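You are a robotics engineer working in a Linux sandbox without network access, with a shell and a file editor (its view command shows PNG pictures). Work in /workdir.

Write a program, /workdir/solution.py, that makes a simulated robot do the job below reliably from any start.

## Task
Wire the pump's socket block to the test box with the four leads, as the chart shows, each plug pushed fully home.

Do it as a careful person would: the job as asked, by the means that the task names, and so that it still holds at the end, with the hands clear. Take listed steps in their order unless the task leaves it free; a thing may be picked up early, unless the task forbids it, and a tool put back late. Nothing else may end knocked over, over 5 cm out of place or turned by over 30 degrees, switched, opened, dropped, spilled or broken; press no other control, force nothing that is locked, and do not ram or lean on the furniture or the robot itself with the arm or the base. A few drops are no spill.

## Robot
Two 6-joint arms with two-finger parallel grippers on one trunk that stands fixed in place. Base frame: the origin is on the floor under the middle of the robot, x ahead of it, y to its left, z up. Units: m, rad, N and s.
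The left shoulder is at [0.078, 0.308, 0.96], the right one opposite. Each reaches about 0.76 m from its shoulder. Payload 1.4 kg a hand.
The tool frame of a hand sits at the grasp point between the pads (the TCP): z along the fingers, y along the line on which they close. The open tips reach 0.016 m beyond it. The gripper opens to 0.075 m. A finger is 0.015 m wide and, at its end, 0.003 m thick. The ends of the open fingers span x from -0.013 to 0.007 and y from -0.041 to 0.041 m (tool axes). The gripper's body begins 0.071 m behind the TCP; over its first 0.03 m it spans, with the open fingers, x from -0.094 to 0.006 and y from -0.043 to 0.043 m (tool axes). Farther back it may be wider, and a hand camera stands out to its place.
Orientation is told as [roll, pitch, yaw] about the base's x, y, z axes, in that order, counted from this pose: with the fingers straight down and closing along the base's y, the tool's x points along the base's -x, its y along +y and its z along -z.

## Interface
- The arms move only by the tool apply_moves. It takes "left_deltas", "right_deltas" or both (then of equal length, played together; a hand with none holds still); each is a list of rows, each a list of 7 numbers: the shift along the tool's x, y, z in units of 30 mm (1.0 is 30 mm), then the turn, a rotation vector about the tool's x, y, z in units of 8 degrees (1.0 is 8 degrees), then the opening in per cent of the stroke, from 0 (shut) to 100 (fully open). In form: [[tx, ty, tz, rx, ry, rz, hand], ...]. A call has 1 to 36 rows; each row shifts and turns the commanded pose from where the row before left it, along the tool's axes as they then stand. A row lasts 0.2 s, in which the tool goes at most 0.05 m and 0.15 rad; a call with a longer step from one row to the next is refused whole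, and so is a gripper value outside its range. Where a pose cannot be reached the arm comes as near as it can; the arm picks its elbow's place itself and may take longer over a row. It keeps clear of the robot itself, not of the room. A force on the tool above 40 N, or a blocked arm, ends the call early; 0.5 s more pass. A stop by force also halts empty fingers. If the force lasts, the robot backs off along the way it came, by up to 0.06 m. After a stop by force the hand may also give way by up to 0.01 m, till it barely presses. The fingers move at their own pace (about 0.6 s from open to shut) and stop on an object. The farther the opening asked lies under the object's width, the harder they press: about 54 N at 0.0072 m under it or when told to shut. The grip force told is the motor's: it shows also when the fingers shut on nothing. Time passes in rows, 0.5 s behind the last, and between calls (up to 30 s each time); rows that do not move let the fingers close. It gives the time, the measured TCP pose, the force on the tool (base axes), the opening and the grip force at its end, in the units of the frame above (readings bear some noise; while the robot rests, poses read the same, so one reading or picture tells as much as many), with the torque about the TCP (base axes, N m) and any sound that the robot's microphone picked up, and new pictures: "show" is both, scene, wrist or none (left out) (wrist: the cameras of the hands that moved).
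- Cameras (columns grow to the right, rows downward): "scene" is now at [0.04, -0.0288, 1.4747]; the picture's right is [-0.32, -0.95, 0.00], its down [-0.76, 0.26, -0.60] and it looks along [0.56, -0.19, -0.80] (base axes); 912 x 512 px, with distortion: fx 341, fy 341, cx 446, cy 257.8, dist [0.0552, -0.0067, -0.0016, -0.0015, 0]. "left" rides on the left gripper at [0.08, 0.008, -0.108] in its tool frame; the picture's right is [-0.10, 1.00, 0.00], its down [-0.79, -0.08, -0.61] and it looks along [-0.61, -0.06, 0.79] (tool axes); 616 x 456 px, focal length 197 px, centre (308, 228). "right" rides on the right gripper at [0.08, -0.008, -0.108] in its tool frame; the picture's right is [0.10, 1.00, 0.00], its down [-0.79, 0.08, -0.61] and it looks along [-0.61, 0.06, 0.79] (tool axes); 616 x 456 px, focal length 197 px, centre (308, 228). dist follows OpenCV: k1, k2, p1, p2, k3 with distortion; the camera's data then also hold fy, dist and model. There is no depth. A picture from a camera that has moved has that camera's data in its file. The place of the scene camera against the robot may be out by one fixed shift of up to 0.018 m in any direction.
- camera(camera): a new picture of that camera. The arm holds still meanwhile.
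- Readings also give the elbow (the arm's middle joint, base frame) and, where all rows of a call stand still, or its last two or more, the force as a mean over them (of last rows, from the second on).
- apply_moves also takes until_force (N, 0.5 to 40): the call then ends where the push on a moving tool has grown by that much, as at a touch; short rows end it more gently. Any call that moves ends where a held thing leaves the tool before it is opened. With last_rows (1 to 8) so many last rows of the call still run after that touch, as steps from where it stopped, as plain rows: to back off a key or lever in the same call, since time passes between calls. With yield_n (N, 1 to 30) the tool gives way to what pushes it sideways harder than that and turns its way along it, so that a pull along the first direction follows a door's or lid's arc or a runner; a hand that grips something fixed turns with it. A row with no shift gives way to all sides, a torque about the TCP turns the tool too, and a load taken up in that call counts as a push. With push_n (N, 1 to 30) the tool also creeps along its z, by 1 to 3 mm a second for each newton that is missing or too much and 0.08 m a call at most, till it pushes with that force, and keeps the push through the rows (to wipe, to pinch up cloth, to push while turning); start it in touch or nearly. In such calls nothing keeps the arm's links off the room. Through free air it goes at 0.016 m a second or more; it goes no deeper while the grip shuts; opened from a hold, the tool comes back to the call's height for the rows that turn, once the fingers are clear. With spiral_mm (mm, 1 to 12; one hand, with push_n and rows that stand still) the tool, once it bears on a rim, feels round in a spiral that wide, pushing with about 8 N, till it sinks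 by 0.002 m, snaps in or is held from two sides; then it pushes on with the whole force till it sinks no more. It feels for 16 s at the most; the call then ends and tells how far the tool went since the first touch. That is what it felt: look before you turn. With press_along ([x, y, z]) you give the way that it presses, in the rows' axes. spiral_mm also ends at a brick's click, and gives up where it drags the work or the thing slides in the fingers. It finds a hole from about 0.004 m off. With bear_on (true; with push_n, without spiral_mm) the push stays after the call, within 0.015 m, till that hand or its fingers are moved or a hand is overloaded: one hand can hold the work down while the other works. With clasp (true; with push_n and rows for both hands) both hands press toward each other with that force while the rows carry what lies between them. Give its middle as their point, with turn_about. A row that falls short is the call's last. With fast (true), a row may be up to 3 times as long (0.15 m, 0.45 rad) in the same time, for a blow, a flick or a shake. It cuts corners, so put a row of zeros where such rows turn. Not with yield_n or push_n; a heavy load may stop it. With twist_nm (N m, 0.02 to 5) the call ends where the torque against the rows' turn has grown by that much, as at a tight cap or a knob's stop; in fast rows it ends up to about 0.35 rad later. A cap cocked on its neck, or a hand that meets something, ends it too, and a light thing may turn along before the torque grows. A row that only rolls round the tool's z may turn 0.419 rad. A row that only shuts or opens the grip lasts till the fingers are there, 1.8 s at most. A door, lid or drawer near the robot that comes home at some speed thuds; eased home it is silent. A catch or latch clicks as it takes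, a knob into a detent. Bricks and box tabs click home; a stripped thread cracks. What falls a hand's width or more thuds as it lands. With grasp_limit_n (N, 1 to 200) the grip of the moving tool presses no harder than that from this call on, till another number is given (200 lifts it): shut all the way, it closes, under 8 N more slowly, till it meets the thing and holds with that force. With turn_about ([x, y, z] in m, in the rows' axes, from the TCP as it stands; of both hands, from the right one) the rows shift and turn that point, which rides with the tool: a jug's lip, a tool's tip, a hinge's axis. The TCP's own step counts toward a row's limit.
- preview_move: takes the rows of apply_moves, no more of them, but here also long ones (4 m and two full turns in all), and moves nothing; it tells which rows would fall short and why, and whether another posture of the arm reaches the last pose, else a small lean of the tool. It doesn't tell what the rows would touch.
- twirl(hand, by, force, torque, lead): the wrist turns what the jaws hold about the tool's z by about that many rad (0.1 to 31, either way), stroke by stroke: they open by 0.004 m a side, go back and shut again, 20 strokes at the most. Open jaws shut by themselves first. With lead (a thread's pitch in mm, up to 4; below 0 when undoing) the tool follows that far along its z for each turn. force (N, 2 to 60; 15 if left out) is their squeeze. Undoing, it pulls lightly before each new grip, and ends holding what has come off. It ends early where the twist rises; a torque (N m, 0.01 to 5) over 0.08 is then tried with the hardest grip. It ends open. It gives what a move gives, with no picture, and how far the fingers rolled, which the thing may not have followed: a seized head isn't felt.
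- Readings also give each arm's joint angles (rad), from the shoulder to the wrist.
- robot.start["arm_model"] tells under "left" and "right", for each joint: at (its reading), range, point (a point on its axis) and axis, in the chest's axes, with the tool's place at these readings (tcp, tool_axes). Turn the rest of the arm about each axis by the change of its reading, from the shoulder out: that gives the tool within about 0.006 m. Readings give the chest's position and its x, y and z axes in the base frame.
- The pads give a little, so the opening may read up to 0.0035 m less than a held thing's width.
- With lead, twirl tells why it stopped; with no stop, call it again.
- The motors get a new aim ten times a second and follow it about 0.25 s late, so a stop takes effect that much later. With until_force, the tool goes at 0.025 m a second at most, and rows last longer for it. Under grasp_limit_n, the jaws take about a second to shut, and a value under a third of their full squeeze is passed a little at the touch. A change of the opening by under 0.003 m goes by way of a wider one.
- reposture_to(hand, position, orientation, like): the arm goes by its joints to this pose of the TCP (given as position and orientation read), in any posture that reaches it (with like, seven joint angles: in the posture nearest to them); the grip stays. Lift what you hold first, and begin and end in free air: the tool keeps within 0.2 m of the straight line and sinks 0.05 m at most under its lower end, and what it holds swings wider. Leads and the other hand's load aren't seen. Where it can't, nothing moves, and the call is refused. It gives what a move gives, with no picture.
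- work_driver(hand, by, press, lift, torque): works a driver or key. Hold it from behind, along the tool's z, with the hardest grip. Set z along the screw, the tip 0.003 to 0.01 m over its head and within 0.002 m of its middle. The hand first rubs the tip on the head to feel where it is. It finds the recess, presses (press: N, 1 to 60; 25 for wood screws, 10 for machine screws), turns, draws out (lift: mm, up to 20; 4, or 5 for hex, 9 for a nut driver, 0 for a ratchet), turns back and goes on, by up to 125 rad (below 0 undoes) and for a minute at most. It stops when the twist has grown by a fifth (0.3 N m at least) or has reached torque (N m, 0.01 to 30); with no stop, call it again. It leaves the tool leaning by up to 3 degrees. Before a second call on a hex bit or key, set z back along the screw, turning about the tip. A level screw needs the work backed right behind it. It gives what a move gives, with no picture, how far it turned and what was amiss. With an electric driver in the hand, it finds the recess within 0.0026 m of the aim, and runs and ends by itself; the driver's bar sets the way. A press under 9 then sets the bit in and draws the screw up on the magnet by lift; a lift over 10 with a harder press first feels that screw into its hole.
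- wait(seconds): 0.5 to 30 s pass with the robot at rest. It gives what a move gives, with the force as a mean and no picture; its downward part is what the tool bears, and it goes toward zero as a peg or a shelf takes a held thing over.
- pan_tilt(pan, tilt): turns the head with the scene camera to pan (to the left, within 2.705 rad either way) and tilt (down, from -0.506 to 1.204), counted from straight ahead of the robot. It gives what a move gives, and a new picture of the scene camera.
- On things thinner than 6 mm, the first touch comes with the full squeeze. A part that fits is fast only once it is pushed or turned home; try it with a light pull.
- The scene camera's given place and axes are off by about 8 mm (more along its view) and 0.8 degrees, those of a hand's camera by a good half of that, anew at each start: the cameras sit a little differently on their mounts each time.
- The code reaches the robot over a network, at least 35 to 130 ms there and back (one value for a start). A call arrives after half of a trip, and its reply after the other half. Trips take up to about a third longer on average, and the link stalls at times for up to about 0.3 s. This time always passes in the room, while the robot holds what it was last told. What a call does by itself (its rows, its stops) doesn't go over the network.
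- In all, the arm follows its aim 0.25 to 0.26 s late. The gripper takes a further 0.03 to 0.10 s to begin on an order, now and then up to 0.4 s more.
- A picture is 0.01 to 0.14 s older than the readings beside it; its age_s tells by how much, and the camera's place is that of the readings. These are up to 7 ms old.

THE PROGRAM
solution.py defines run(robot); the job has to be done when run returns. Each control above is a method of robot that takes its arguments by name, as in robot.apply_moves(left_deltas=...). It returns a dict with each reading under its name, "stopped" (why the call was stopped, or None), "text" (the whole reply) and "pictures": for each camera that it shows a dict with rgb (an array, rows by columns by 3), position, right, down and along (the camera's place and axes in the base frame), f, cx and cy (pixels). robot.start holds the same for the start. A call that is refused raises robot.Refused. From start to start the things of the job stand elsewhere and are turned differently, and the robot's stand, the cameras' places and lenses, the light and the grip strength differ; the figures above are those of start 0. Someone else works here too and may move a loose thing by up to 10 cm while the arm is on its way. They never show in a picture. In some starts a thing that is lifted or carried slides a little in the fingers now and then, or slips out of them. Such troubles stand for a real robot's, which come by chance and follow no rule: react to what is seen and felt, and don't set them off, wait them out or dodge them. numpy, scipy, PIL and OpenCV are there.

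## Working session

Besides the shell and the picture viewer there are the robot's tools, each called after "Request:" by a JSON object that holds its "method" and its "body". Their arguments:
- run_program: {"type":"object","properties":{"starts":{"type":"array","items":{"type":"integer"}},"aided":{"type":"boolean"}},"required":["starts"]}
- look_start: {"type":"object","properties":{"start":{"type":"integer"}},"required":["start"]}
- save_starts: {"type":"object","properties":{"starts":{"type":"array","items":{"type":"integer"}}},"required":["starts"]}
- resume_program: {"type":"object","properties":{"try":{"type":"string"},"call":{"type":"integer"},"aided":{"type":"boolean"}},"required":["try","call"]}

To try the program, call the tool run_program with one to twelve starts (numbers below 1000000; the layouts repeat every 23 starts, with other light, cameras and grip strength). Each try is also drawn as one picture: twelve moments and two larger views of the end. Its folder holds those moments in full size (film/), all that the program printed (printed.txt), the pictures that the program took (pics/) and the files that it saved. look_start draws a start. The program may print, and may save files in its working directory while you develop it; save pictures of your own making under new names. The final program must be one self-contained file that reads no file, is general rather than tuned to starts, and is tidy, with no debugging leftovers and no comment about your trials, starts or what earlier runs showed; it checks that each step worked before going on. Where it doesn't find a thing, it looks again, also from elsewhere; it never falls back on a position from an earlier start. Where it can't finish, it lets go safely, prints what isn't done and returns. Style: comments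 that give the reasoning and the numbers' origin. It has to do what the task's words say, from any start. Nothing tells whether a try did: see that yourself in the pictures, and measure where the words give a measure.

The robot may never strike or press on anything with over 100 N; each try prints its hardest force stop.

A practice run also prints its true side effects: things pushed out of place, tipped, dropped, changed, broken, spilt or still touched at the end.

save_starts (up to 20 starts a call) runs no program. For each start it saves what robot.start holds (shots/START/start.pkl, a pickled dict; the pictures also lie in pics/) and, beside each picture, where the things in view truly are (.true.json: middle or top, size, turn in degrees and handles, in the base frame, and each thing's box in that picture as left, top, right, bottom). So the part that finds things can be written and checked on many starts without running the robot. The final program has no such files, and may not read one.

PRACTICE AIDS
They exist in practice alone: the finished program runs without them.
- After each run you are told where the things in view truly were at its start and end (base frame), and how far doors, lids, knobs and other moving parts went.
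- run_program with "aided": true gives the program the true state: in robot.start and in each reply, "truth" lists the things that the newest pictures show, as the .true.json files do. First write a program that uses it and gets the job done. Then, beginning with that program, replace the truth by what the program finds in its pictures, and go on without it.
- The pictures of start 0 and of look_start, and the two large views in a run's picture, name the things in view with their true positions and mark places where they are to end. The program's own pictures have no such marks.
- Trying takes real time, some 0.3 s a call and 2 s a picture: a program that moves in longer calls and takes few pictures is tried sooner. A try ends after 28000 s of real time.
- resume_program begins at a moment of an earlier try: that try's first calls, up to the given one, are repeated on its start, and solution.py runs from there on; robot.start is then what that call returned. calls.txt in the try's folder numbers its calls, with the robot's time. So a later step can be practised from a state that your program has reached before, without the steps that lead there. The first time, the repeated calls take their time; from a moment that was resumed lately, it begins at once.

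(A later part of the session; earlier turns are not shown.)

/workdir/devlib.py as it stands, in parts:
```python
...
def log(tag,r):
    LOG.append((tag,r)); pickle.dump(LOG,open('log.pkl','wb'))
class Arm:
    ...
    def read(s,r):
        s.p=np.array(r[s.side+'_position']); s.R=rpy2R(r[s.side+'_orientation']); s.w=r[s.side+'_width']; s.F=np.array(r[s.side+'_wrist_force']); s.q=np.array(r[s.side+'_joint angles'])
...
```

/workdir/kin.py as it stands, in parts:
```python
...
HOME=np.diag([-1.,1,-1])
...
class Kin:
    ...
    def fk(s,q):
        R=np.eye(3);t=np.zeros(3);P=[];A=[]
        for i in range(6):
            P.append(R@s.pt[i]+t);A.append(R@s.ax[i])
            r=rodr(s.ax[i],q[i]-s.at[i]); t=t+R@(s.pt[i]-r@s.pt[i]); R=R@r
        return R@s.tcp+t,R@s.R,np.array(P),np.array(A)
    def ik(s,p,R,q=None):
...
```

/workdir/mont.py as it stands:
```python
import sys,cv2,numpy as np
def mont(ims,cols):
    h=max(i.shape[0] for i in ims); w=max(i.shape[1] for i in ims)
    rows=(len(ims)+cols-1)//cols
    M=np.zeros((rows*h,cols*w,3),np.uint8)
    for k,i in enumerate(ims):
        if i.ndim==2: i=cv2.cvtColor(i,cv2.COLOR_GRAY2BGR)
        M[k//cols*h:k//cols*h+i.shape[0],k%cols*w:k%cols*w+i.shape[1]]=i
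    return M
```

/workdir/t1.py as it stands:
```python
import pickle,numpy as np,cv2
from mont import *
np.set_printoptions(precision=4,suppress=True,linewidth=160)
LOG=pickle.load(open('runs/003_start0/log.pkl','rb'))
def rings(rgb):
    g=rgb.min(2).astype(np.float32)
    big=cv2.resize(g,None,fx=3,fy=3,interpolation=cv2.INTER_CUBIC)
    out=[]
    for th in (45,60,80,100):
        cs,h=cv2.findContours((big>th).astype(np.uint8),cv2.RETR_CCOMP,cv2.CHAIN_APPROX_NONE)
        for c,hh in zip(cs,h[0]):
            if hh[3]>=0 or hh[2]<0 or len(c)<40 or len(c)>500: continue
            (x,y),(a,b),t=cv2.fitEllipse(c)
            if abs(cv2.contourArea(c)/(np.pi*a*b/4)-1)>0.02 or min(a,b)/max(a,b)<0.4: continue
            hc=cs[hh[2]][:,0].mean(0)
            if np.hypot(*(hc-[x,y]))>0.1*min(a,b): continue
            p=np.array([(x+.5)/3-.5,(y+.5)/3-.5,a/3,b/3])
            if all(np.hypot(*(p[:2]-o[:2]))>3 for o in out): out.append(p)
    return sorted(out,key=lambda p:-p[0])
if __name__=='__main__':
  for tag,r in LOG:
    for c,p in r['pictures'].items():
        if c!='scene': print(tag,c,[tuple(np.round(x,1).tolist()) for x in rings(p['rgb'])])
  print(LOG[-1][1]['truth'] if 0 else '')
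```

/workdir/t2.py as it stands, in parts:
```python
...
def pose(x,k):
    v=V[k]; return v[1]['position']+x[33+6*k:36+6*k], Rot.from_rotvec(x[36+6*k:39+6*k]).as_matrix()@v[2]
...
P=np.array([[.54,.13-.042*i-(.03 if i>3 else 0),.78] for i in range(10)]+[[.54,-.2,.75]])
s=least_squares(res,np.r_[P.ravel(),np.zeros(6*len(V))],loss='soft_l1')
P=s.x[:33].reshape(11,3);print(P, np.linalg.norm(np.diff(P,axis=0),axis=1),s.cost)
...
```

```bash
cd /workdir; cat > t3.py <<'E'
import pickle,numpy as np
from kin import *
np.set_printoptions(precision=2,suppress=True,linewidth=160)
for run in ['004_start0','004_start46']:
  LOG=pickle.load(open(f'runs/{run}/log.pkl','rb'))
  K=Kin(LOG[0][1]['arm_model']['left'])
  prev=None; rows=[]
  for tag,r in LOG[1:95]:
    q=np.array(r['left_joint angles'])[J]
    qc,e=K.ik(r['cp'],r['cR'],q)
    p,R,_,_=K.fk(q)
    if prev is not None:
        if run=='004_start0' and tag in('ax0','ax2'): print(tag,'cmd',r['cp']*1000,'pos',np.array(r['left_position'])*1000,'dqc',(qc-prev[0])*1000,'qc-q',np.round((qc-q)*1000))
        if tag=='rnd': rows.append(np.r_[qc-prev[0],qc-q,p-r['left_position']])
    prev=qc,q
  rows=np.array(rows)
  for j in range(6):
    a=rows[rows[:,j]>0.04,6+j]*1000;b=rows[rows[:,j]<-0.04,6+j]*1000
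    print(j,f'{a.mean():.1f} {a.std():.1f} | {b.mean():.1f} {b.std():.1f}')
  print(rows[:,12:].mean(0)*1000,rows[:,12:].std(0)*1000)
E
python3 t3.py
```

```text
ax0 cmd [423. 150. 850.] pos [415.  152.9 850.2] dqc [ -3.12   9.37 -13.39   3.58  -0.87  -3.08] qc-q [  6.  19. -24.  -9.  17.  10.]
ax0 cmd [426. 150. 850.] pos [419.4 151.6 851. ] dqc [ -3.16   9.41 -13.82   4.05  -0.92  -3.08] qc-q [  3.  18. -21.  -4.  17.   7.]
ax0 cmd [429. 150. 850.] pos [423.6 150.5 851.4] dqc [ -3.09   9.4  -13.91   4.13  -0.94  -3.  ] qc-q [  1.  17. -19.  -0.  16.   5.]
ax0 cmd [432. 150. 850.] pos [428.1 148.9 852.6] dqc [ -3.04   9.39 -13.97   4.22  -0.95  -2.96] qc-q [ -2.  19. -17.   4.  15.   2.]
ax0 cmd [435. 150. 850.] pos [432.  147.6 852.1] dqc [ -2.98   9.45 -14.27   4.47  -0.96  -2.85] qc-q [ -3.  15. -15.   8.  14.  -1.]
ax0 cmd [438. 150. 850.] pos [435.2 147.6 852.5] dqc [ -2.94   9.48 -14.27   4.42  -0.94  -2.81] qc-q [ -2.  17. -17.   9.  13.  -3.]
ax0 cmd [441. 150. 850.] pos [438.2 146.4 852.4] dqc [ -2.92   9.47 -14.41   4.59  -0.97  -2.79] qc-q [ -5.  18. -18.  12.  12.  -6.]
ax0 cmd [438. 150. 850.] pos [438.2 146.4 852.6] dqc [ 2.93 -9.42 14.14 -4.31  0.96  2.79] qc-q [-2.  8. -4.  8. 13. -3.]
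ax0 cmd [435. 150. 850.] pos [438.1 146.3 852.6] dqc [ 2.93 -9.42 14.14 -4.31  0.96  2.79] qc-q [ 1. -1. 11.  4. 14. -1.]
ax0 cmd [432. 150. 850.] pos [435.2 146.9 850.5] dqc [ 2.97 -9.33 14.13 -4.4   0.95  2.89] qc-q [  2. -10.  16.  -1.  15.   2.]
ax0 cmd [429. 150. 850.] pos [429.4 148.4 846. ] dqc [ 3.   -9.42 14.12 -4.31  0.9   2.98] qc-q [  3. -18.  13.  -5.  16.   5.]
ax0 cmd [426. 150. 850.] pos [424.9 149.5 843.7] dqc [ 3.04 -9.5  14.05 -4.13  0.89  3.01] qc-q [  3. -26.  14.  -9.  16.   7.]
ax0 cmd [423. 150. 850.] pos [421.3 151.  843.2] dqc [ 3.08 -9.42 13.76 -3.97  0.87  3.  ] qc-q [  6. -27.  14. -13.  17.  10.]
ax0 cmd [420. 150. 850.] pos [418.3 150.9 843.7] dqc [ 3.16 -9.28 13.52 -3.82  0.99  3.06] qc-q [  7. -25.  15. -17.  18.   9.]
ax0 cmd [423. 150. 850.] pos [418.2 150.9 843.6] dqc [ -3.1    9.19 -13.68   4.06  -0.9   -2.98] qc-q [  4. -16.   2. -13.  17.   6.]
ax0 cmd [426. 150. 850.] pos [418.7 151.4 843.7] dqc [ -3.08   9.2  -13.68   4.04  -0.92  -2.95] qc-q [  3.  -7. -12.  -9.  17.   3.]
ax0 cmd [429. 150. 850.] pos [421.9 150.9 846.2] dqc [ -3.07   9.52 -13.87   3.95  -0.89  -3.02] qc-q [  1.   1. -15.  -5.  16.   0.]
ax0 cmd [432. 150. 850.] pos [424.7 150.4 848.1] dqc [ -3.03   9.43 -13.86   4.    -0.94  -2.96] qc-q [  0.  10. -22.  -1.  15.  -1.]
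ax0 cmd [435. 150. 850.] pos [431.7 147.9 853.4] dqc [ -2.99   9.5  -14.04   4.18  -0.98  -3.  ] qc-q [ -3.  20. -15.   3.  14.  -4.]
ax0 cmd [438. 150. 850.] pos [433.9 147.  852.9] dqc [ -2.97   9.44 -14.23   4.42  -0.97  -2.83] qc-q [ -6.  20. -19.   8.  13.  -6.]
ax0 cmd [441. 150. 850.] pos [437.8 146.8 853.2] dqc [ -2.89   9.51 -14.48   4.59  -0.94  -2.77] qc-q [ -5.  20. -18.  10.  12.  -7.]
ax2 cmd [441. 171. 853.] pos [440.1 169.6 849.3] dqc [-0.   -4.82 -5.8  10.57 -0.   -0.01] qc-q [ -5. -11.   1.   1.  -4. -10.]
ax2 cmd [441. 171. 856.] pos [440.1 169.7 849.5] dqc [-0.   -4.82 -5.8  10.57 -0.   -0.01] qc-q [ -5. -16.  -4.  12.  -4. -10.]
ax2 cmd [441. 171. 859.] pos [439.4 170.  849.6] dqc [ 0.   -4.83 -5.85 10.65  0.04 -0.02] qc-q [ -5. -20. -10.  17.  -4. -10.]
ax2 cmd [441. 171. 862.] pos [437.  170.8 849.4] dqc [-0.04 -3.86 -7.18 11.11 -0.13 -0.01] qc-q [ -5. -22. -17.  17.  -4.  -8.]
ax2 cmd [441. 171. 865.] pos [435.2 171.7 850.2] dqc [ 0.   -4.3  -6.52 10.82  0.   -0.  ] qc-q [ -5. -25. -24.  19.  -4.  -8.]
ax2 cmd [441. 171. 868.] pos [434.7 171.8 853. ] dqc [ 0.   -4.18 -6.67 10.85  0.    0.  ] qc-q [ -5. -24. -26.  18.  -4.  -8.]
ax2 cmd [441. 171. 871.] pos [435.3 171.7 856.6] dqc [ 0.   -4.07 -6.81 10.87 -0.    0.  ] qc-q [ -5. -23. -23.  17.  -4.  -8.]
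ax2 cmd [441. 171. 868.] pos [435.2 171.7 856.6] dqc [  0.     4.07   6.8  -10.86   0.     0.  ] qc-q [ -5. -20. -17.   6.  -4.  -8.]
ax2 cmd [441. 171. 865.] pos [435.4 171.7 856.5] dqc [  0.03   3.74   6.93 -10.67   0.21  -0.03] qc-q [ -5. -16.  -8.  -5.  -4.  -8.]
ax2 cmd [441. 171. 862.] pos [435.9 171.6 856.6] dqc [ -0.     4.5    6.24 -10.7   -0.01   0.  ] qc-q [ -5. -11.  -3. -12.  -4.  -8.]
ax2 cmd [441. 171. 859.] pos [438.6 170.5 857. ] dqc [  0.     4.63   6.3  -10.91  -0.07   0.03] qc-q [ -5.  -7.   3. -12.  -4.  -8.]
ax2 cmd [441. 171. 856.] pos [440.6 169.9 857. ] dqc [  0.     4.57   6.25 -10.8   -0.06   0.03] qc-q [ -5.  -2.   9. -13.  -4.  -8.]
ax2 cmd [441. 171. 853.] pos [441.4 169.6 856.5] dqc [ -0.     4.56   6.19 -10.74  -0.04   0.02] qc-q [ -5.   2.  12. -15.  -4.  -8.]
ax2 cmd [441. 171. 850.] pos [441.4 169.6 854.6] dqc [ -0.01   4.68   6.08 -10.78  -0.02  -0.  ] qc-q [ -5.   7.   9. -14.  -4.  -8.]
ax2 cmd [441. 171. 853.] pos [441.5 169.6 854.7] dqc [-0.   -4.67 -6.02 10.64 -0.   -0.01] qc-q [-5.  2.  3. -3. -4. -8.]
ax2 cmd [441. 171. 856.] pos [441.5 169.6 854.9] dqc [ 0.   -4.66 -6.05 10.66 -0.01  0.  ] qc-q [-5. -2. -1.  8. -4. -8.]
ax2 cmd [441. 171. 859.] pos [440.8 169.9 854.7] dqc [-0.   -4.62 -6.09 10.67  0.03 -0.02] qc-q [-3. -7. -7. 13. -4. -8.]
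ax2 cmd [441. 171. 862.] pos [438.  170.5 854.5] dqc [ 0.   -4.65 -6.11 10.74  0.06 -0.03] qc-q [ -5. -12. -13.  14.  -4.  -8.]
ax2 cmd [441. 171. 865.] pos [435.9 171.6 854.4] dqc [-0.   -4.66 -6.21 10.85  0.06 -0.03] qc-q [ -5. -15. -19.  14.  -4.  -8.]
ax2 cmd [441. 171. 868.] pos [436.5 171.4 856.4] dqc [-0.02 -3.43 -7.5  11.03 -0.15  0.03] qc-q [ -3. -19. -19.  15.  -4.  -8.]
ax2 cmd [441. 171. 871.] pos [436.5 171.7 858.3] dqc [ 0.   -4.07 -6.8  10.87  0.   -0.  ] qc-q [ -3. -23. -18.  13.  -4.  -8.]
0 1.9 2.4 | -2.4 2.9
1 18.8 3.5 | -17.3 3.6
2 5.4 4.7 | -19.9 4.0
3 15.1 2.5 | -13.0 3.1
4 15.7 3.4 | -15.3 3.5
5 8.7 2.2 | -9.7 2.2
[-0.02 -0.06  0.  ] [0.23 0.28 0.28]
0 2.1 2.6 | -2.6 1.9
1 18.7 2.0 | -17.9 3.3
2 7.6 3.3 | -18.0 3.9
3 12.7 3.8 | -13.6 2.5
4 15.2 2.8 | -16.2 3.0
5 8.8 2.1 | -9.8 1.6
[0.09 0.01 0.01] [0.25 0.22 0.28]
```

```bash
cd /workdir; cat > t4.py <<'E'
exec(open('t2.py').read().split("ims=[]")[0].replace('print','(lambda *a:0)'))
up=-up; sc=np.linalg.norm(P[9]-P[0])/0.411
print(sc, (P-P[0])@ax/sc,(P[10]-P[0])@up/sc)
ims=[]
for k,v in enumerate(V):
    c,R=pose(s.x,k)
    U,W=np.meshgrid(np.arange(-.04,.46,.00025),np.arange(.09,-.05,-.00025))
    X=(P[0]+sc*U[...,None]*ax+sc*W[...,None]*up-c)@R
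    m=(X[...,:2]/X[...,2:]*196.6+[307.5,227.5]).astype(np.float32)
    if v[0] in 'dfm':
        im=cv2.remap(v[1]['rgb'][...,::-1].copy(),m[...,0],m[...,1],cv2.INTER_CUBIC)
        im=cv2.convertScaleAbs(im,alpha=1.6)
        for u in np.arange(-.04,.46,.01):
            x=int(round((u+.04)/.00025)); im[::4,x]=(0,0,255)
            if round(u*100)%2==0: cv2.putText(im,str(round(u*1000)),(x,14),0,.45,(255,255,0))
        for w in np.arange(.09,-.0499,-.01):
            y=int(round((.09-w)/.00025)); im[y,::4]=(0,0,255); cv2.putText(im,str(round(w*1000)),(0,y),0,.45,(255,255,0))
        ims.append(im)
cv2.imwrite('v/a.png',mont(ims,1))
E
python3 t4.py
```

```text
0.9919867801317968 [0.     0.0438 0.0881 0.1322 0.2115 0.2513 0.2912 0.331  0.371  0.411  0.3391] 0.056571611619773574
```

View /workdir/v/a.png

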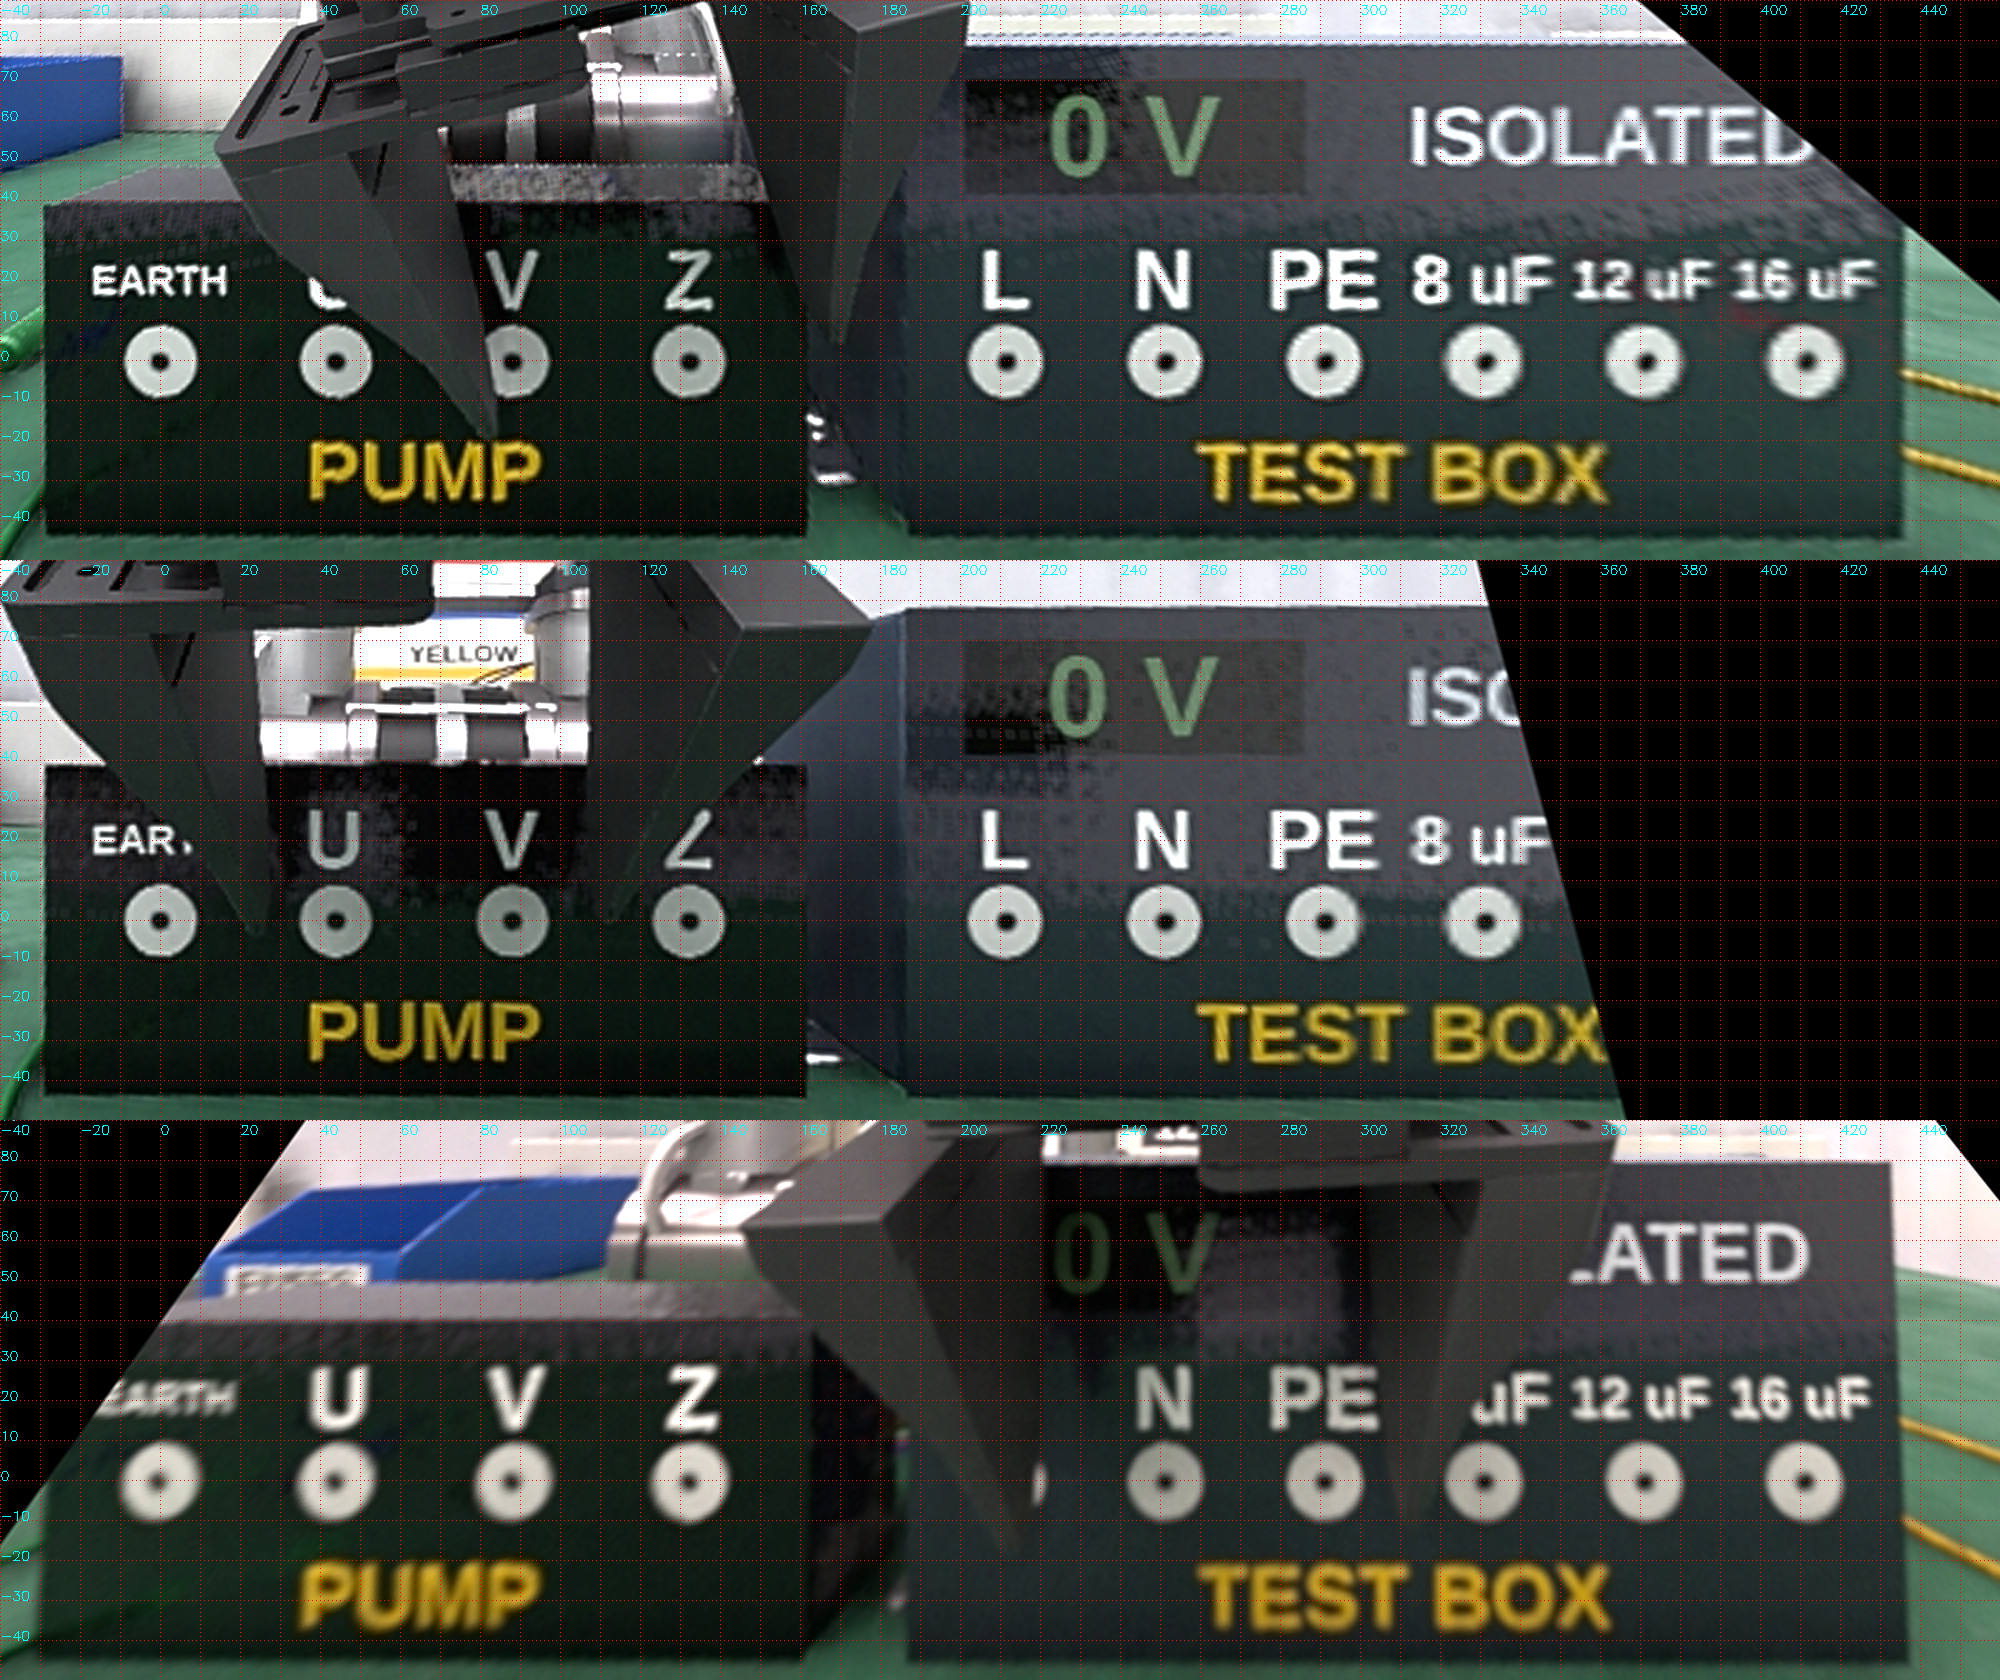

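```bash
cd /workdir; mkdir -p src; cat > src/a_geom.py <<'E'
import numpy as np
import cv2
from scipy.optimize import least_squares
from scipy.spatial.transform import Rotation

MM = 0.001
UP = np.array([0.0, 0.0, 1.0])


def turn(vector):
    """Rotation matrix of a rotation vector."""
    return cv2.Rodrigues(np.asarray(vector, float))[0]


def turn_vector(matrix):
    return Rotation.from_matrix(matrix).as_rotvec()


def unit(v):
    return v / np.linalg.norm(v)


def frame(rotation, position):
    """A pose as a 4 x 4 matrix."""
    pose = np.eye(4)
    pose[:3, :3], pose[:3, 3] = rotation, position
    return pose


def carry(pose, points):
    """Points given in a frame, seen from the frame in which its pose is given."""
    return np.asarray(points) @ pose[:3, :3].T + pose[:3, 3]


def nudged(pose, step):
    """The pose shifted by step[:3] and turned about its own origin by step[3:]."""
    return frame(turn(step[3:]) @ pose[:3, :3], pose[:3, 3] + step[:3])


def gap(pose, goal):
    """The step that nudges pose onto goal."""
    return np.r_[goal[:3, 3] - pose[:3, 3], turn_vector(goal[:3, :3] @ pose[:3, :3].T)]


class View:
    """A picture with its lens and the place from which it was taken."""

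    def __init__(self, picture):
        self.rgb = picture["rgb"]
        axes = np.array([picture["right"], picture["down"], picture["along"]]).T
        self.pose = frame(Rotation.from_matrix(axes).as_matrix(), picture["position"])
        self.focal = np.array([picture["f"], picture.get("fy", picture["f"])])
        self.centre = np.array([picture["cx"], picture["cy"]]) - 0.5
        self.dist = np.array(picture.get("dist", np.zeros(5)), float)

    def pixels(self, points, pose=None):
        """Where points appear; what is behind or far beside the lens goes off the picture."""
        pose = self.pose if pose is None else pose
        local = (np.asarray(points) - pose[:3, 3]) @ pose[:3, :3]
        depth = np.maximum(local[..., 2], 1e-4)
        x, y = local[..., 0] / depth, local[..., 1] / depth
        if self.dist.any():
            k1, k2, p1, p2, k3 = self.dist
            r2 = np.minimum(x * x + y * y, 4.0)
            radial = 1 + r2 * (k1 + r2 * (k2 + r2 * k3))
            x, y = (x * radial + 2 * p1 * x * y + p2 * (r2 + 2 * x * x),
                    y * radial + 2 * p2 * x * y + p1 * (r2 + 2 * y * y))
        return np.clip(np.stack([x, y], -1) * self.focal + self.centre, -3000, 3000)

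    def sample(self, image, points):
        """The image's values at a grid of points in the room; zero off the picture."""
        at = self.pixels(points).astype(np.float32)
        return cv2.remap(image, at[..., 0], at[..., 1], cv2.INTER_LINEAR)
E
cat > src/b_panel.py <<'E'


# ---------------------------------------------------------------- the socket panel
# The pump's block and the test box stand side by side with their faces in one plane.
# Panel frame: origin in the EARTH socket, x into the sockets, y to the left, z up.
# Figures are measured on straightened close-ups, in mm to the right of EARTH and above it.
BENCH_Z = 0.740
SOCKET_Z = BENCH_Z + 0.0445
SOCKETS = {"EARTH": 0, "U": 44, "V": 88, "Z": 132,
           "L": 211.3, "N": 251.3, "PE": 291.3, "8 uF": 331.3, "12 uF": 371.3, "16 uF": 411.3}
RING_RADIUS, HOLE_RADIUS = 9.3, 2.4
# The print on the faces: (height of its middle, [(letter, left, right), ...]); 14.4 mm tall.
PRINT = [(20.2, [("U", 37.5, 50)]), (20.2, [("V", 81, 94.5)]), (20.2, [("Z", 126.5, 138)]),
         (20.2, [("L", 205.7, 217)]), (20.2, [("N", 244.2, 257)]),
         (20.2, [("P", 277.7, 289.2), ("E", 292, 304)]),
         (-27.7, [("P", 37.5, 49), ("U", 51.5, 63.5)]), (-27.7, [("M", 66.5, 81), ("P", 84, 95.3)]),
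         (-28.3, [("T", 259.5, 271.5), ("E", 273.5, 285)]),
         (-28.3, [("S", 286.5, 298.5), ("T", 299.5, 311.3)]),
         (-28.3, [("B", 318.5, 330.5), ("O", 332, 346.5), ("X", 347.5, 361.5)]),
         (56.0, [("I", 312.5, 315.5), ("S", 317.5, 329.5), ("O", 331, 345)]),
         (56.0, [("T", 372.5, 384), ("E", 385.5, 397), ("D", 399, 411.5)])]
# Pen strokes of each letter, as digit pairs on a grid from 0 to 8, left to right and bottom to top.
STROKES = {"U": "08 02 20 60 82 88", "V": "08 40 88", "Z": "08 88 00 80", "L": "08 00 80",
           "N": "00 08 80 88", "P": "00 08 68 87 85 53 03", "E": "88 08 04 74 04 00 80",
           "M": "00 08 40 88 80", "T": "08 88 48 40", "S": "87 58 28 06 15 73 82 60 30 01",
           "B": "00 08 58 76 54 04 54 82 60 00", "O": "30 02 06 38 58 86 82 50 30",
           "X": "00 88 44 08 80", "I": "40 48", "D": "00 08 48 86 82 40 00"}
SHEET_LEFT, SHEET_TOP, SHEET_SIZE = -70, 100, (550, 180)


def panel_point(right, up=0.0, out=0.0):
    """Panel coordinates (m) of a place given in mm to the right, up and out of the faces."""
    return np.stack(np.broadcast_arrays(-out * MM, -right * MM, up * MM), -1).astype(float)


def draw_faces(scale):
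    """The bright print of the faces, with scale pixels a mm, and the boxes round its landmarks."""
    fine = 8
    sheet = np.zeros((SHEET_SIZE[1] * fine, SHEET_SIZE[0] * fine), np.uint8)

    def at(right, up):
        return round((right - SHEET_LEFT) * fine - 0.5), round((SHEET_TOP - up) * fine - 0.5)

    marks = []
    for right in SOCKETS.values():
        cv2.circle(sheet, at(right, 0), round(RING_RADIUS * fine), 255, -1)
        cv2.circle(sheet, at(right, 0), round(HOLE_RADIUS * fine), 0, -1)
        marks.append((right - 12, right + 12, -12, 11.5))
    for middle, letters in PRINT:
        for letter, left, right in letters:
            line = [at(left + 1.4 + int(a) / 8 * (right - left - 2.8), middle + (int(b) / 8 - 0.5) * 12)
                    for a, b in STROKES[letter].split()]
            cv2.polylines(sheet, [np.array(line)], False, 255, round(2.7 * fine))
        marks.append((letters[0][1] - 1.5, letters[-1][2] + 1.5, middle - 9.5, middle + 9.5))
    size = (round(SHEET_SIZE[0] * scale), round(SHEET_SIZE[1] * scale))
    return cv2.resize(sheet, size, interpolation=cv2.INTER_AREA).astype(np.float32), marks


def peak(scores):
    """The best score of a match and its (column, row), refined by a parabola."""
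    row, column = np.unravel_index(np.argmax(scores), scores.shape)
    if not (0 < row < scores.shape[0] - 1 and 0 < column < scores.shape[1] - 1):
        return 0.0, np.array([column, row], float)
    spot = [index + 0.5 * (a - c) / min(a - 2 * b + c, -1e-9) for index, (a, b, c) in
            ((column, scores[row, column - 1:column + 2]), (row, scores[row - 1:row + 2, column]))]
    return scores[row, column], np.array(spot)


class Faces:
    """Finds a camera's place against the panel from the rings and the print."""
    SCALE = 2

    def __init__(self):
        sheet, self.marks = draw_faces(self.SCALE)
        self.sheet = cv2.GaussianBlur(sheet, (0, 0), 0.8 * self.SCALE)
        rows, columns = np.indices(sheet.shape)
        self.grid = panel_point(SHEET_LEFT + (columns + 0.5) / self.SCALE, SHEET_TOP - (rows + 0.5) / self.SCALE)

    def straighten(self, view, pose):
        at = view.pixels(self.grid, pose).astype(np.float32)
        # White and yellow print is bright in red; the faces and the green bench are dark in it.
        return cv2.remap(view.rgb[..., 0].astype(np.float32), at[..., 0], at[..., 1], cv2.INTER_CUBIC)

    def matches(self, flat, reach, least):
        """For each landmark, its scores over all shifts up to reach (mm)."""
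        n = round(reach * self.SCALE)
        for left, right, bottom, top in self.marks:
            c0, c1 = (round((v - SHEET_LEFT) * self.SCALE) for v in (left, right))
            r0, r1 = (round((SHEET_TOP - v) * self.SCALE) for v in (top, bottom))
            window = flat[r0 - n:r1 + n, c0 - n:c1 + n]
            scores = cv2.matchTemplate(window, self.sheet[r0:r1, c0:c1], cv2.TM_CCOEFF_NORMED)
            middle = self.grid[r0:r1, c0:c1].mean((0, 1))
            if window.std() > 5 and scores.max() > least:
                yield middle, scores

    def locate(self, view, guess, shift=0.01, tilt=0.04):
        """The camera's pose in the panel frame and the number of landmarks that agree, or None.

        guess is the pose expected, shift (m) and tilt (rad) its spread.
        """
        maps = [s for _, s in self.matches(self.straighten(view, guess), 30, 0.6)]
        if len(maps) < 4:
            return None, 0
        # The shift that most landmarks vote for; the slack lets them differ by perspective.
        votes = sum(cv2.GaussianBlur(cv2.dilate(np.maximum(s - 0.5, 0), np.ones((11, 11))), (0, 0), 3) for s in maps)
        column, row = peak(votes)[1] / self.SCALE - 30
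        step = np.r_[-panel_point(column, -row), 0, 0, 0]
        for reach in (8, 4, 2.5):
            pose = nudged(guess, step)
            model, seen = [], []
            for middle, scores in self.matches(self.straighten(view, pose), reach, 0.7):
                score, spot = peak(scores)
                column, row = spot / self.SCALE - reach
                if score > (0.9 if abs(middle[2]) < 0.005 else 0.8) - 0.02 * (reach - 2.5):
                    model.append(middle)
                    seen.append(view.pixels(middle + panel_point(column, -row), pose))
            if len(model) < 4:
                return None, 0
            model, seen = np.array(model), np.array(seen)
            noise = np.where(np.abs(model[:, 2:]) < 0.005, 0.15, 0.3)

            def misfit(x, loosen=reach / 2.5):
                miss = (view.pixels(model, nudged(guess, x)) - seen) / (noise * loosen)
                return np.r_[(miss / (1 + (miss / 2) ** 2) ** 0.25).ravel(), x[:3] / shift, x[3:] / tilt]

            step = least_squares(misfit, step, x_scale=0.01).x
        pose = nudged(guess, step)
        self.debug = model, view.pixels(model, pose) - seen
        return pose, int((np.linalg.norm(view.pixels(model, pose) - seen, axis=1) < 0.8).sum())
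E
cat > lib.py <<'E'
import glob,pickle,json,time,os,sys
for _f in sorted(glob.glob('/workdir/src/[a-y]_*.py')): exec(compile(open(_f).read(),_f,'exec'))
from mont import mont
np.set_printoptions(precision=2,suppress=True,linewidth=170)
E
cat > t5.py <<'E'
from lib import *
F=Faces()
out={}
for run in ['004_start0','004_start23','004_start46']:
  LOG=pickle.load(open(f'runs/{run}/log.pkl','rb'))
  P=frame(turn([0,0,np.radians(-2)]),[.5,.125,SOCKET_Z]); res=[]; D={}
  t=time.time()
  for tag,r in LOG:
    if tag!='rnd': continue
    for c,p in r['pictures'].items():
        v=View(p); g=np.linalg.inv(P)@v.pose
        pose,n=F.locate(v,g)
        if pose is None: print('fail'); continue
        for m,e in zip(*F.debug): D.setdefault((round(-m[1]*1000),round(m[2]*1000)),[]).append(e)
        res.append((c,n,gap(v.pose,P@pose),r[c+'_joint angles'],pose,v.pose,r[c+'_wrist_force'],r['cp'],r['cR'],r[c+'_position'],r[c+'_orientation']))
  out[run]=(res,LOG[0][1]['arm_model'])
  print(run,time.time()-t,[x[1] for x in res])
  for c in ('left','right'):
    G=np.array([x[2] for x in res if x[0]==c and x[1]>5])*np.r_[[1000]*3,[57.3]*3]; print(c,G.mean(0),G.std(0))
  if run=='004_start0':
    for k,e in sorted(D.items()): print(k,len(e),np.mean(e,0),np.std(e,0))
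pickle.dump(out,open('v/poses.pkl','wb'))
E
python3 t5.py
```

```text
004_start0 23.761077404022217 [18, 18, 21, 17, 15, 18, 21, 16, 21, 20, 16, 15, 9, 14, 9, 4, 17, 8, 18, 21, 23, 19, 16, 21, 8, 12, 22, 11, 16, 7, 19, 18, 15, 18, 20, 16, 20, 21, 19, 14, 20, 16, 20, 20, 16, 17, 17, 18, 13, 16, 18, 22, 19, 19, 17, 19, 20, 19, 20, 16]
left [ 4.04 -1.    0.79 -1.91  1.49  0.  ] [2.86 3.2  1.43 0.33 0.65 0.32]
right [-2.78  3.63 -2.52 -1.36 -1.54 -1.33] [4.12 1.22 1.29 0.21 0.52 0.21]
(0, 0) 53 [0.04 0.01] [0.04 0.03]
(44, 0) 57 [-0.08  0.03] [0.05 0.06]
(44, 20) 53 [-0.3  -0.22] [0.11 0.12]
(50, -28) 52 [ 0.08 -0.01] [0.08 0.09]
(81, -27) 50 [-0.25 -0.18] [0.13 0.09]
(88, 0) 56 [0.09 0.05] [0.07 0.05]
(88, 20) 52 [ 0.02 -0.06] [0.08 0.09]
(132, 0) 53 [0.13 0.07] [0.07 0.05]
(132, 20) 47 [-0.24 -0.17] [0.16 0.14]
(211, 20) 49 [ 0.35 -0.15] [0.11 0.12]
(212, 0) 51 [0.03 0.07] [0.07 0.07]
(250, 20) 47 [ 0.01 -0.13] [0.08 0.15]
(252, 0) 51 [-0.08  0.04] [0.05 0.03]
(272, -28) 51 [ 0.11 -0.11] [0.08 0.07]
(291, 0) 48 [-0.19  0.04] [0.05 0.05]
(291, 20) 46 [ 0.32 -0.17] [0.17 0.13]
(299, -28) 50 [ 0.26 -0.12] [0.12 0.08]
(329, 56) 28 [ 0.6  -0.42] [0.4  0.29]
(332, 0) 44 [-0.27  0.03] [0.09 0.07]
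(340, -28) 44 [ 0.93 -0.08] [0.2  0.22]
(371, 0) 41 [-0.15  0.05] [0.05 0.04]
(392, 56) 27 [ 1.6 -0.5] [0.79 0.5 ]
(411, 0) 40 [0.03 0.04] [0.04 0.04]
004_start23 19.931057691574097 [18, 18, 21, 17, 14, 18, 18, 14, 18, 21, 16, 15, 9, 14, 9, 4, 16, 8, 14, 17, 19, 19, 16, 21, 7, 11, 21, 11, 16, 7, 19, 19, 22, 19, 21, 16, 20, 21, 20, 17, 20, 15, 20, 20, 16, 17, 20, 20, 15, 18, 18, 22, 19, 20, 17, 19, 20, 20, 21, 18]
left [11.04 -5.26  2.25 -1.67  1.67 -0.11] [2.86 3.18 2.05 0.33 0.58 0.33]
right [-5.19 -0.32 -2.83 -1.31 -1.14 -0.9 ] [3.99 1.11 1.47 0.21 0.54 0.18]
fail
004_start46 22.459102392196655 [18, 17, 21, 17, 14, 18, 21, 15, 21, 21, 16, 15, 9, 12, 9, 16, 7, 18, 22, 23, 19, 15, 21, 7, 11, 22, 11, 16, 7, 19, 18, 21, 18, 20, 15, 20, 19, 20, 16, 20, 15, 20, 20, 15, 16, 20, 20, 15, 17, 18, 22, 18, 18, 16, 18, 20, 20, 20, 17]
left [14.94 -8.27 -1.52 -2.05  1.62  0.68] [2.96 2.7  2.79 0.37 0.78 0.37]
right [ 0.64 -0.08 -1.93 -1.01 -1.41 -0.9 ] [3.87 1.41 1.64 0.2  0.51 0.18]
```

```bash
cd /workdir; cat > t6.py <<'E'
from lib import *
from kin import Kin,J,HOME
out=pickle.load(open('v/poses.pkl','rb'))
for run,(res,am) in out.items():
  res=[x for x in res if x[1]>=12]
  K={c:Kin(am[c]) for c in am}
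  D=[]
  for c,n,g,q,pose,vp,F,cp,cR,tp,to in res:
    q=np.array(q)[J]; T=frame(Rotation.from_euler('xyz',to).as_matrix()@HOME,tp)
    qc,_=K[c].ik(cp,cR,q); _,_,Pj,A=K[c].fk(q)
    Jm=np.r_[np.cross(A,vp[:3,3]-Pj).T,A.T]
    D.append((c=='right',Jm,vp,pose,np.clip((qc-q)/[.003,.018,.012,.013,.015,.009],-1,1),q,Pj,A))
  for mode in (0,1,2):
    def f(x):
        P=frame(turn([0,0,x[2]]),[x[0],x[1],SOCKET_Z]); o=[]
        for a,Jm,vp,pose,sg,q,Pj,A in D:
            y=x[3+24*a:27+24*a]
            dq=y[:6]+(mode>=1)*y[12:18]*sg
            if mode>=2:
                com=(Pj[5]+vp[:3,3])/2
                dq=dq+y[18:24]*np.array([A[j]@np.cross(com-Pj[j],[0,0,-1]) for j in range(6)])*3
            e=Jm@dq+np.r_[vp[:3,:3]@y[6:9],vp[:3,:3]@y[9:12]]
            o.append((gap(vp,P@pose)-e)/np.r_[[.001]*3,[.003]*3])
        pr=np.r_[[.03]*6,[.004]*3,[.008]*3,[.02]*6,[.02]*6]
        f.o=np.array(o)
        return np.r_[np.ravel(o),x[3:]/np.r_[pr,pr]]
    s=least_squares(f,np.r_[.5,.125,-.035,np.zeros(48)],x_scale=.01); f(s.x)
    print(run,mode,s.x[:3]*[1000,1000,57.3],'res',f.o.std(0)*np.r_[1,1,1,.17,.17,.17])
    for a in (0,1):
        y=s.x[3+24*a:27+24*a]*1000; print('   off',y[:6].round(),'cam',y[6:12].round(),'bl',y[12:18].round(),'flex',y[18:].round())
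E
python3 t6.py
```

```text
004_start0 0 [489.43 137.23   1.41] res [1.25 1.14 1.06 0.15 0.28 0.14]
   off [-18. -10.  25.   7. -23.  49.] cam [ 1. -1. -3. -3.  0. -5.] bl [ 0. -0. -0. -0. -0.  0.] flex [-0.  0.  0.  0. -0.  0.]
   off [ 13.  -5.  10. -26.  -2. -31.] cam [  4.   1.   4.  -8. -15. -16.] bl [0. 0. 0. 0. 0. 0.] flex [0. 0. 0. 0. 0. 0.]
004_start0 1 [488.69 138.38   1.52] res [1.27 1.01 1.1  0.12 0.24 0.09]
   off [-19. -12.  28.   5. -24.  50.] cam [ 1. -1. -4. -4.  1. -5.] bl [-3. -2. -4. -3. -2. -1.] flex [-0. -0.  0. -0. -0. -0.]
   off [ 15.  -5.   8. -24.  -2. -30.] cam [  4.   1.   4.  -9. -15. -17.] bl [-1.  1. -1. -2. -2. -1.] flex [0. 0. 0. 0. 0. 0.]
004_start0 2 [488.38 137.96   1.57] res [1.2  0.99 0.97 0.11 0.21 0.09]
   off [-19. -22.  13.   3. -24.  51.] cam [ 1. -1. -3. -3.  1. -5.] bl [-3. -2. -4. -3. -2. -1.] flex [ -0.   7.  29. -22.  21.   3.]
   off [ 16. -31.   5. -19.   4. -31.] cam [  4.   0.   4.  -7. -10. -13.] bl [-1.  0.  0. -1. -2. -1.] flex [-0. 25.  4. 40.  6.  7.]
004_start23 0 [489.26 137.5    1.37] res [1.17 1.12 1.01 0.14 0.25 0.14]
   off [-19. -12.  27.   5. -26.  47.] cam [-2.  5.  2.  1.  3. -0.] bl [ 0.  0. -0. -0.  0.  0.] flex [ 0.  0. -0.  0.  0. -0.]
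   off [ 14.  -4.  12. -26.   1. -37.] cam [  1.   0.   1.  -2. -10. -11.] bl [0. 0. 0. 0. 0. 0.] flex [0. 0. 0. 0. 0. 0.]
004_start23 1 [488.71 138.19   1.43] res [1.23 1.01 1.   0.11 0.23 0.09]
   off [-20. -12.  31.   2. -27.  47.] cam [-2.  5.  2.  0.  4.  1.] bl [-2. -2. -3. -3. -2. -0.] flex [-0.  0. -0. -0. -0.  0.]
   off [ 15.  -5.  12. -25.   1. -37.] cam [  1.  -0.   2.  -3. -10. -12.] bl [-2.  1. -1. -2. -2. -1.] flex [0. 0. 0. 0. 0. 0.]
004_start23 2 [488.17 138.01   1.49] res [1.17 0.97 0.88 0.11 0.2  0.09]
   off [-19. -25.  15.   0. -27.  49.] cam [-2.  5.  2.  1.  4.  1.] bl [-1. -3. -3. -3. -2. -0.] flex [ -0.  10.  30. -16.  25.   5.]
   off [ 16. -30.   8. -22.   6. -36.] cam [ 1. -0.  2. -1. -6. -8.] bl [-2.  0. -0. -1. -2. -1.] flex [-0. 23.  6. 26.  4. 13.]
004_start46 0 [488.5  137.79   1.36] res [1.17 1.13 0.98 0.15 0.24 0.14]
   off [-19. -10.  26.   5. -25.  61.] cam [-3.  3.  7. -1.  2. -2.] bl [ 0.  0.  0. -0. -0. -0.] flex [ 0. -0. -0.  0.  0. -0.]
   off [ 15.  -5.  12. -27.   0. -34.] cam [ 1.  3.  5. -6. -7. -9.] bl [0. 0. 0. 0. 0. 0.] flex [0. 0. 0. 0. 0. 0.]
004_start46 1 [487.68 139.07   1.48] res [1.17 0.87 1.   0.13 0.2  0.09]
   off [-20. -11.  32.   1. -25.  62.] cam [-3.  4.  6. -2.  2. -2.] bl [-3. -2. -4. -2. -2. -0.] flex [ 0.  0.  0.  0.  0. -0.]
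   off [ 16.  -5.  11. -26.   1. -34.] cam [  1.   3.   6.  -6.  -7. -10.] bl [-2.  1. -1. -1. -1. -1.] flex [0. 0. 0. 0. 0. 0.]
004_start46 2 [487.4  138.62   1.5 ] res [1.11 0.85 0.86 0.11 0.17 0.09]
   off [-20. -19.  16.  -0. -25.  63.] cam [-3.  4.  7. -0.  2. -3.] bl [-3. -3. -4. -3. -2. -0.] flex [ 0.  6. 27. -7. 21.  3.]
   off [ 17. -34.   8. -22.   7. -33.] cam [ 1.  2.  6. -4. -3. -6.] bl [-3.  0. -0. -1. -1. -1.] flex [ 0. 27.  5. 30.  8. 14.]
```

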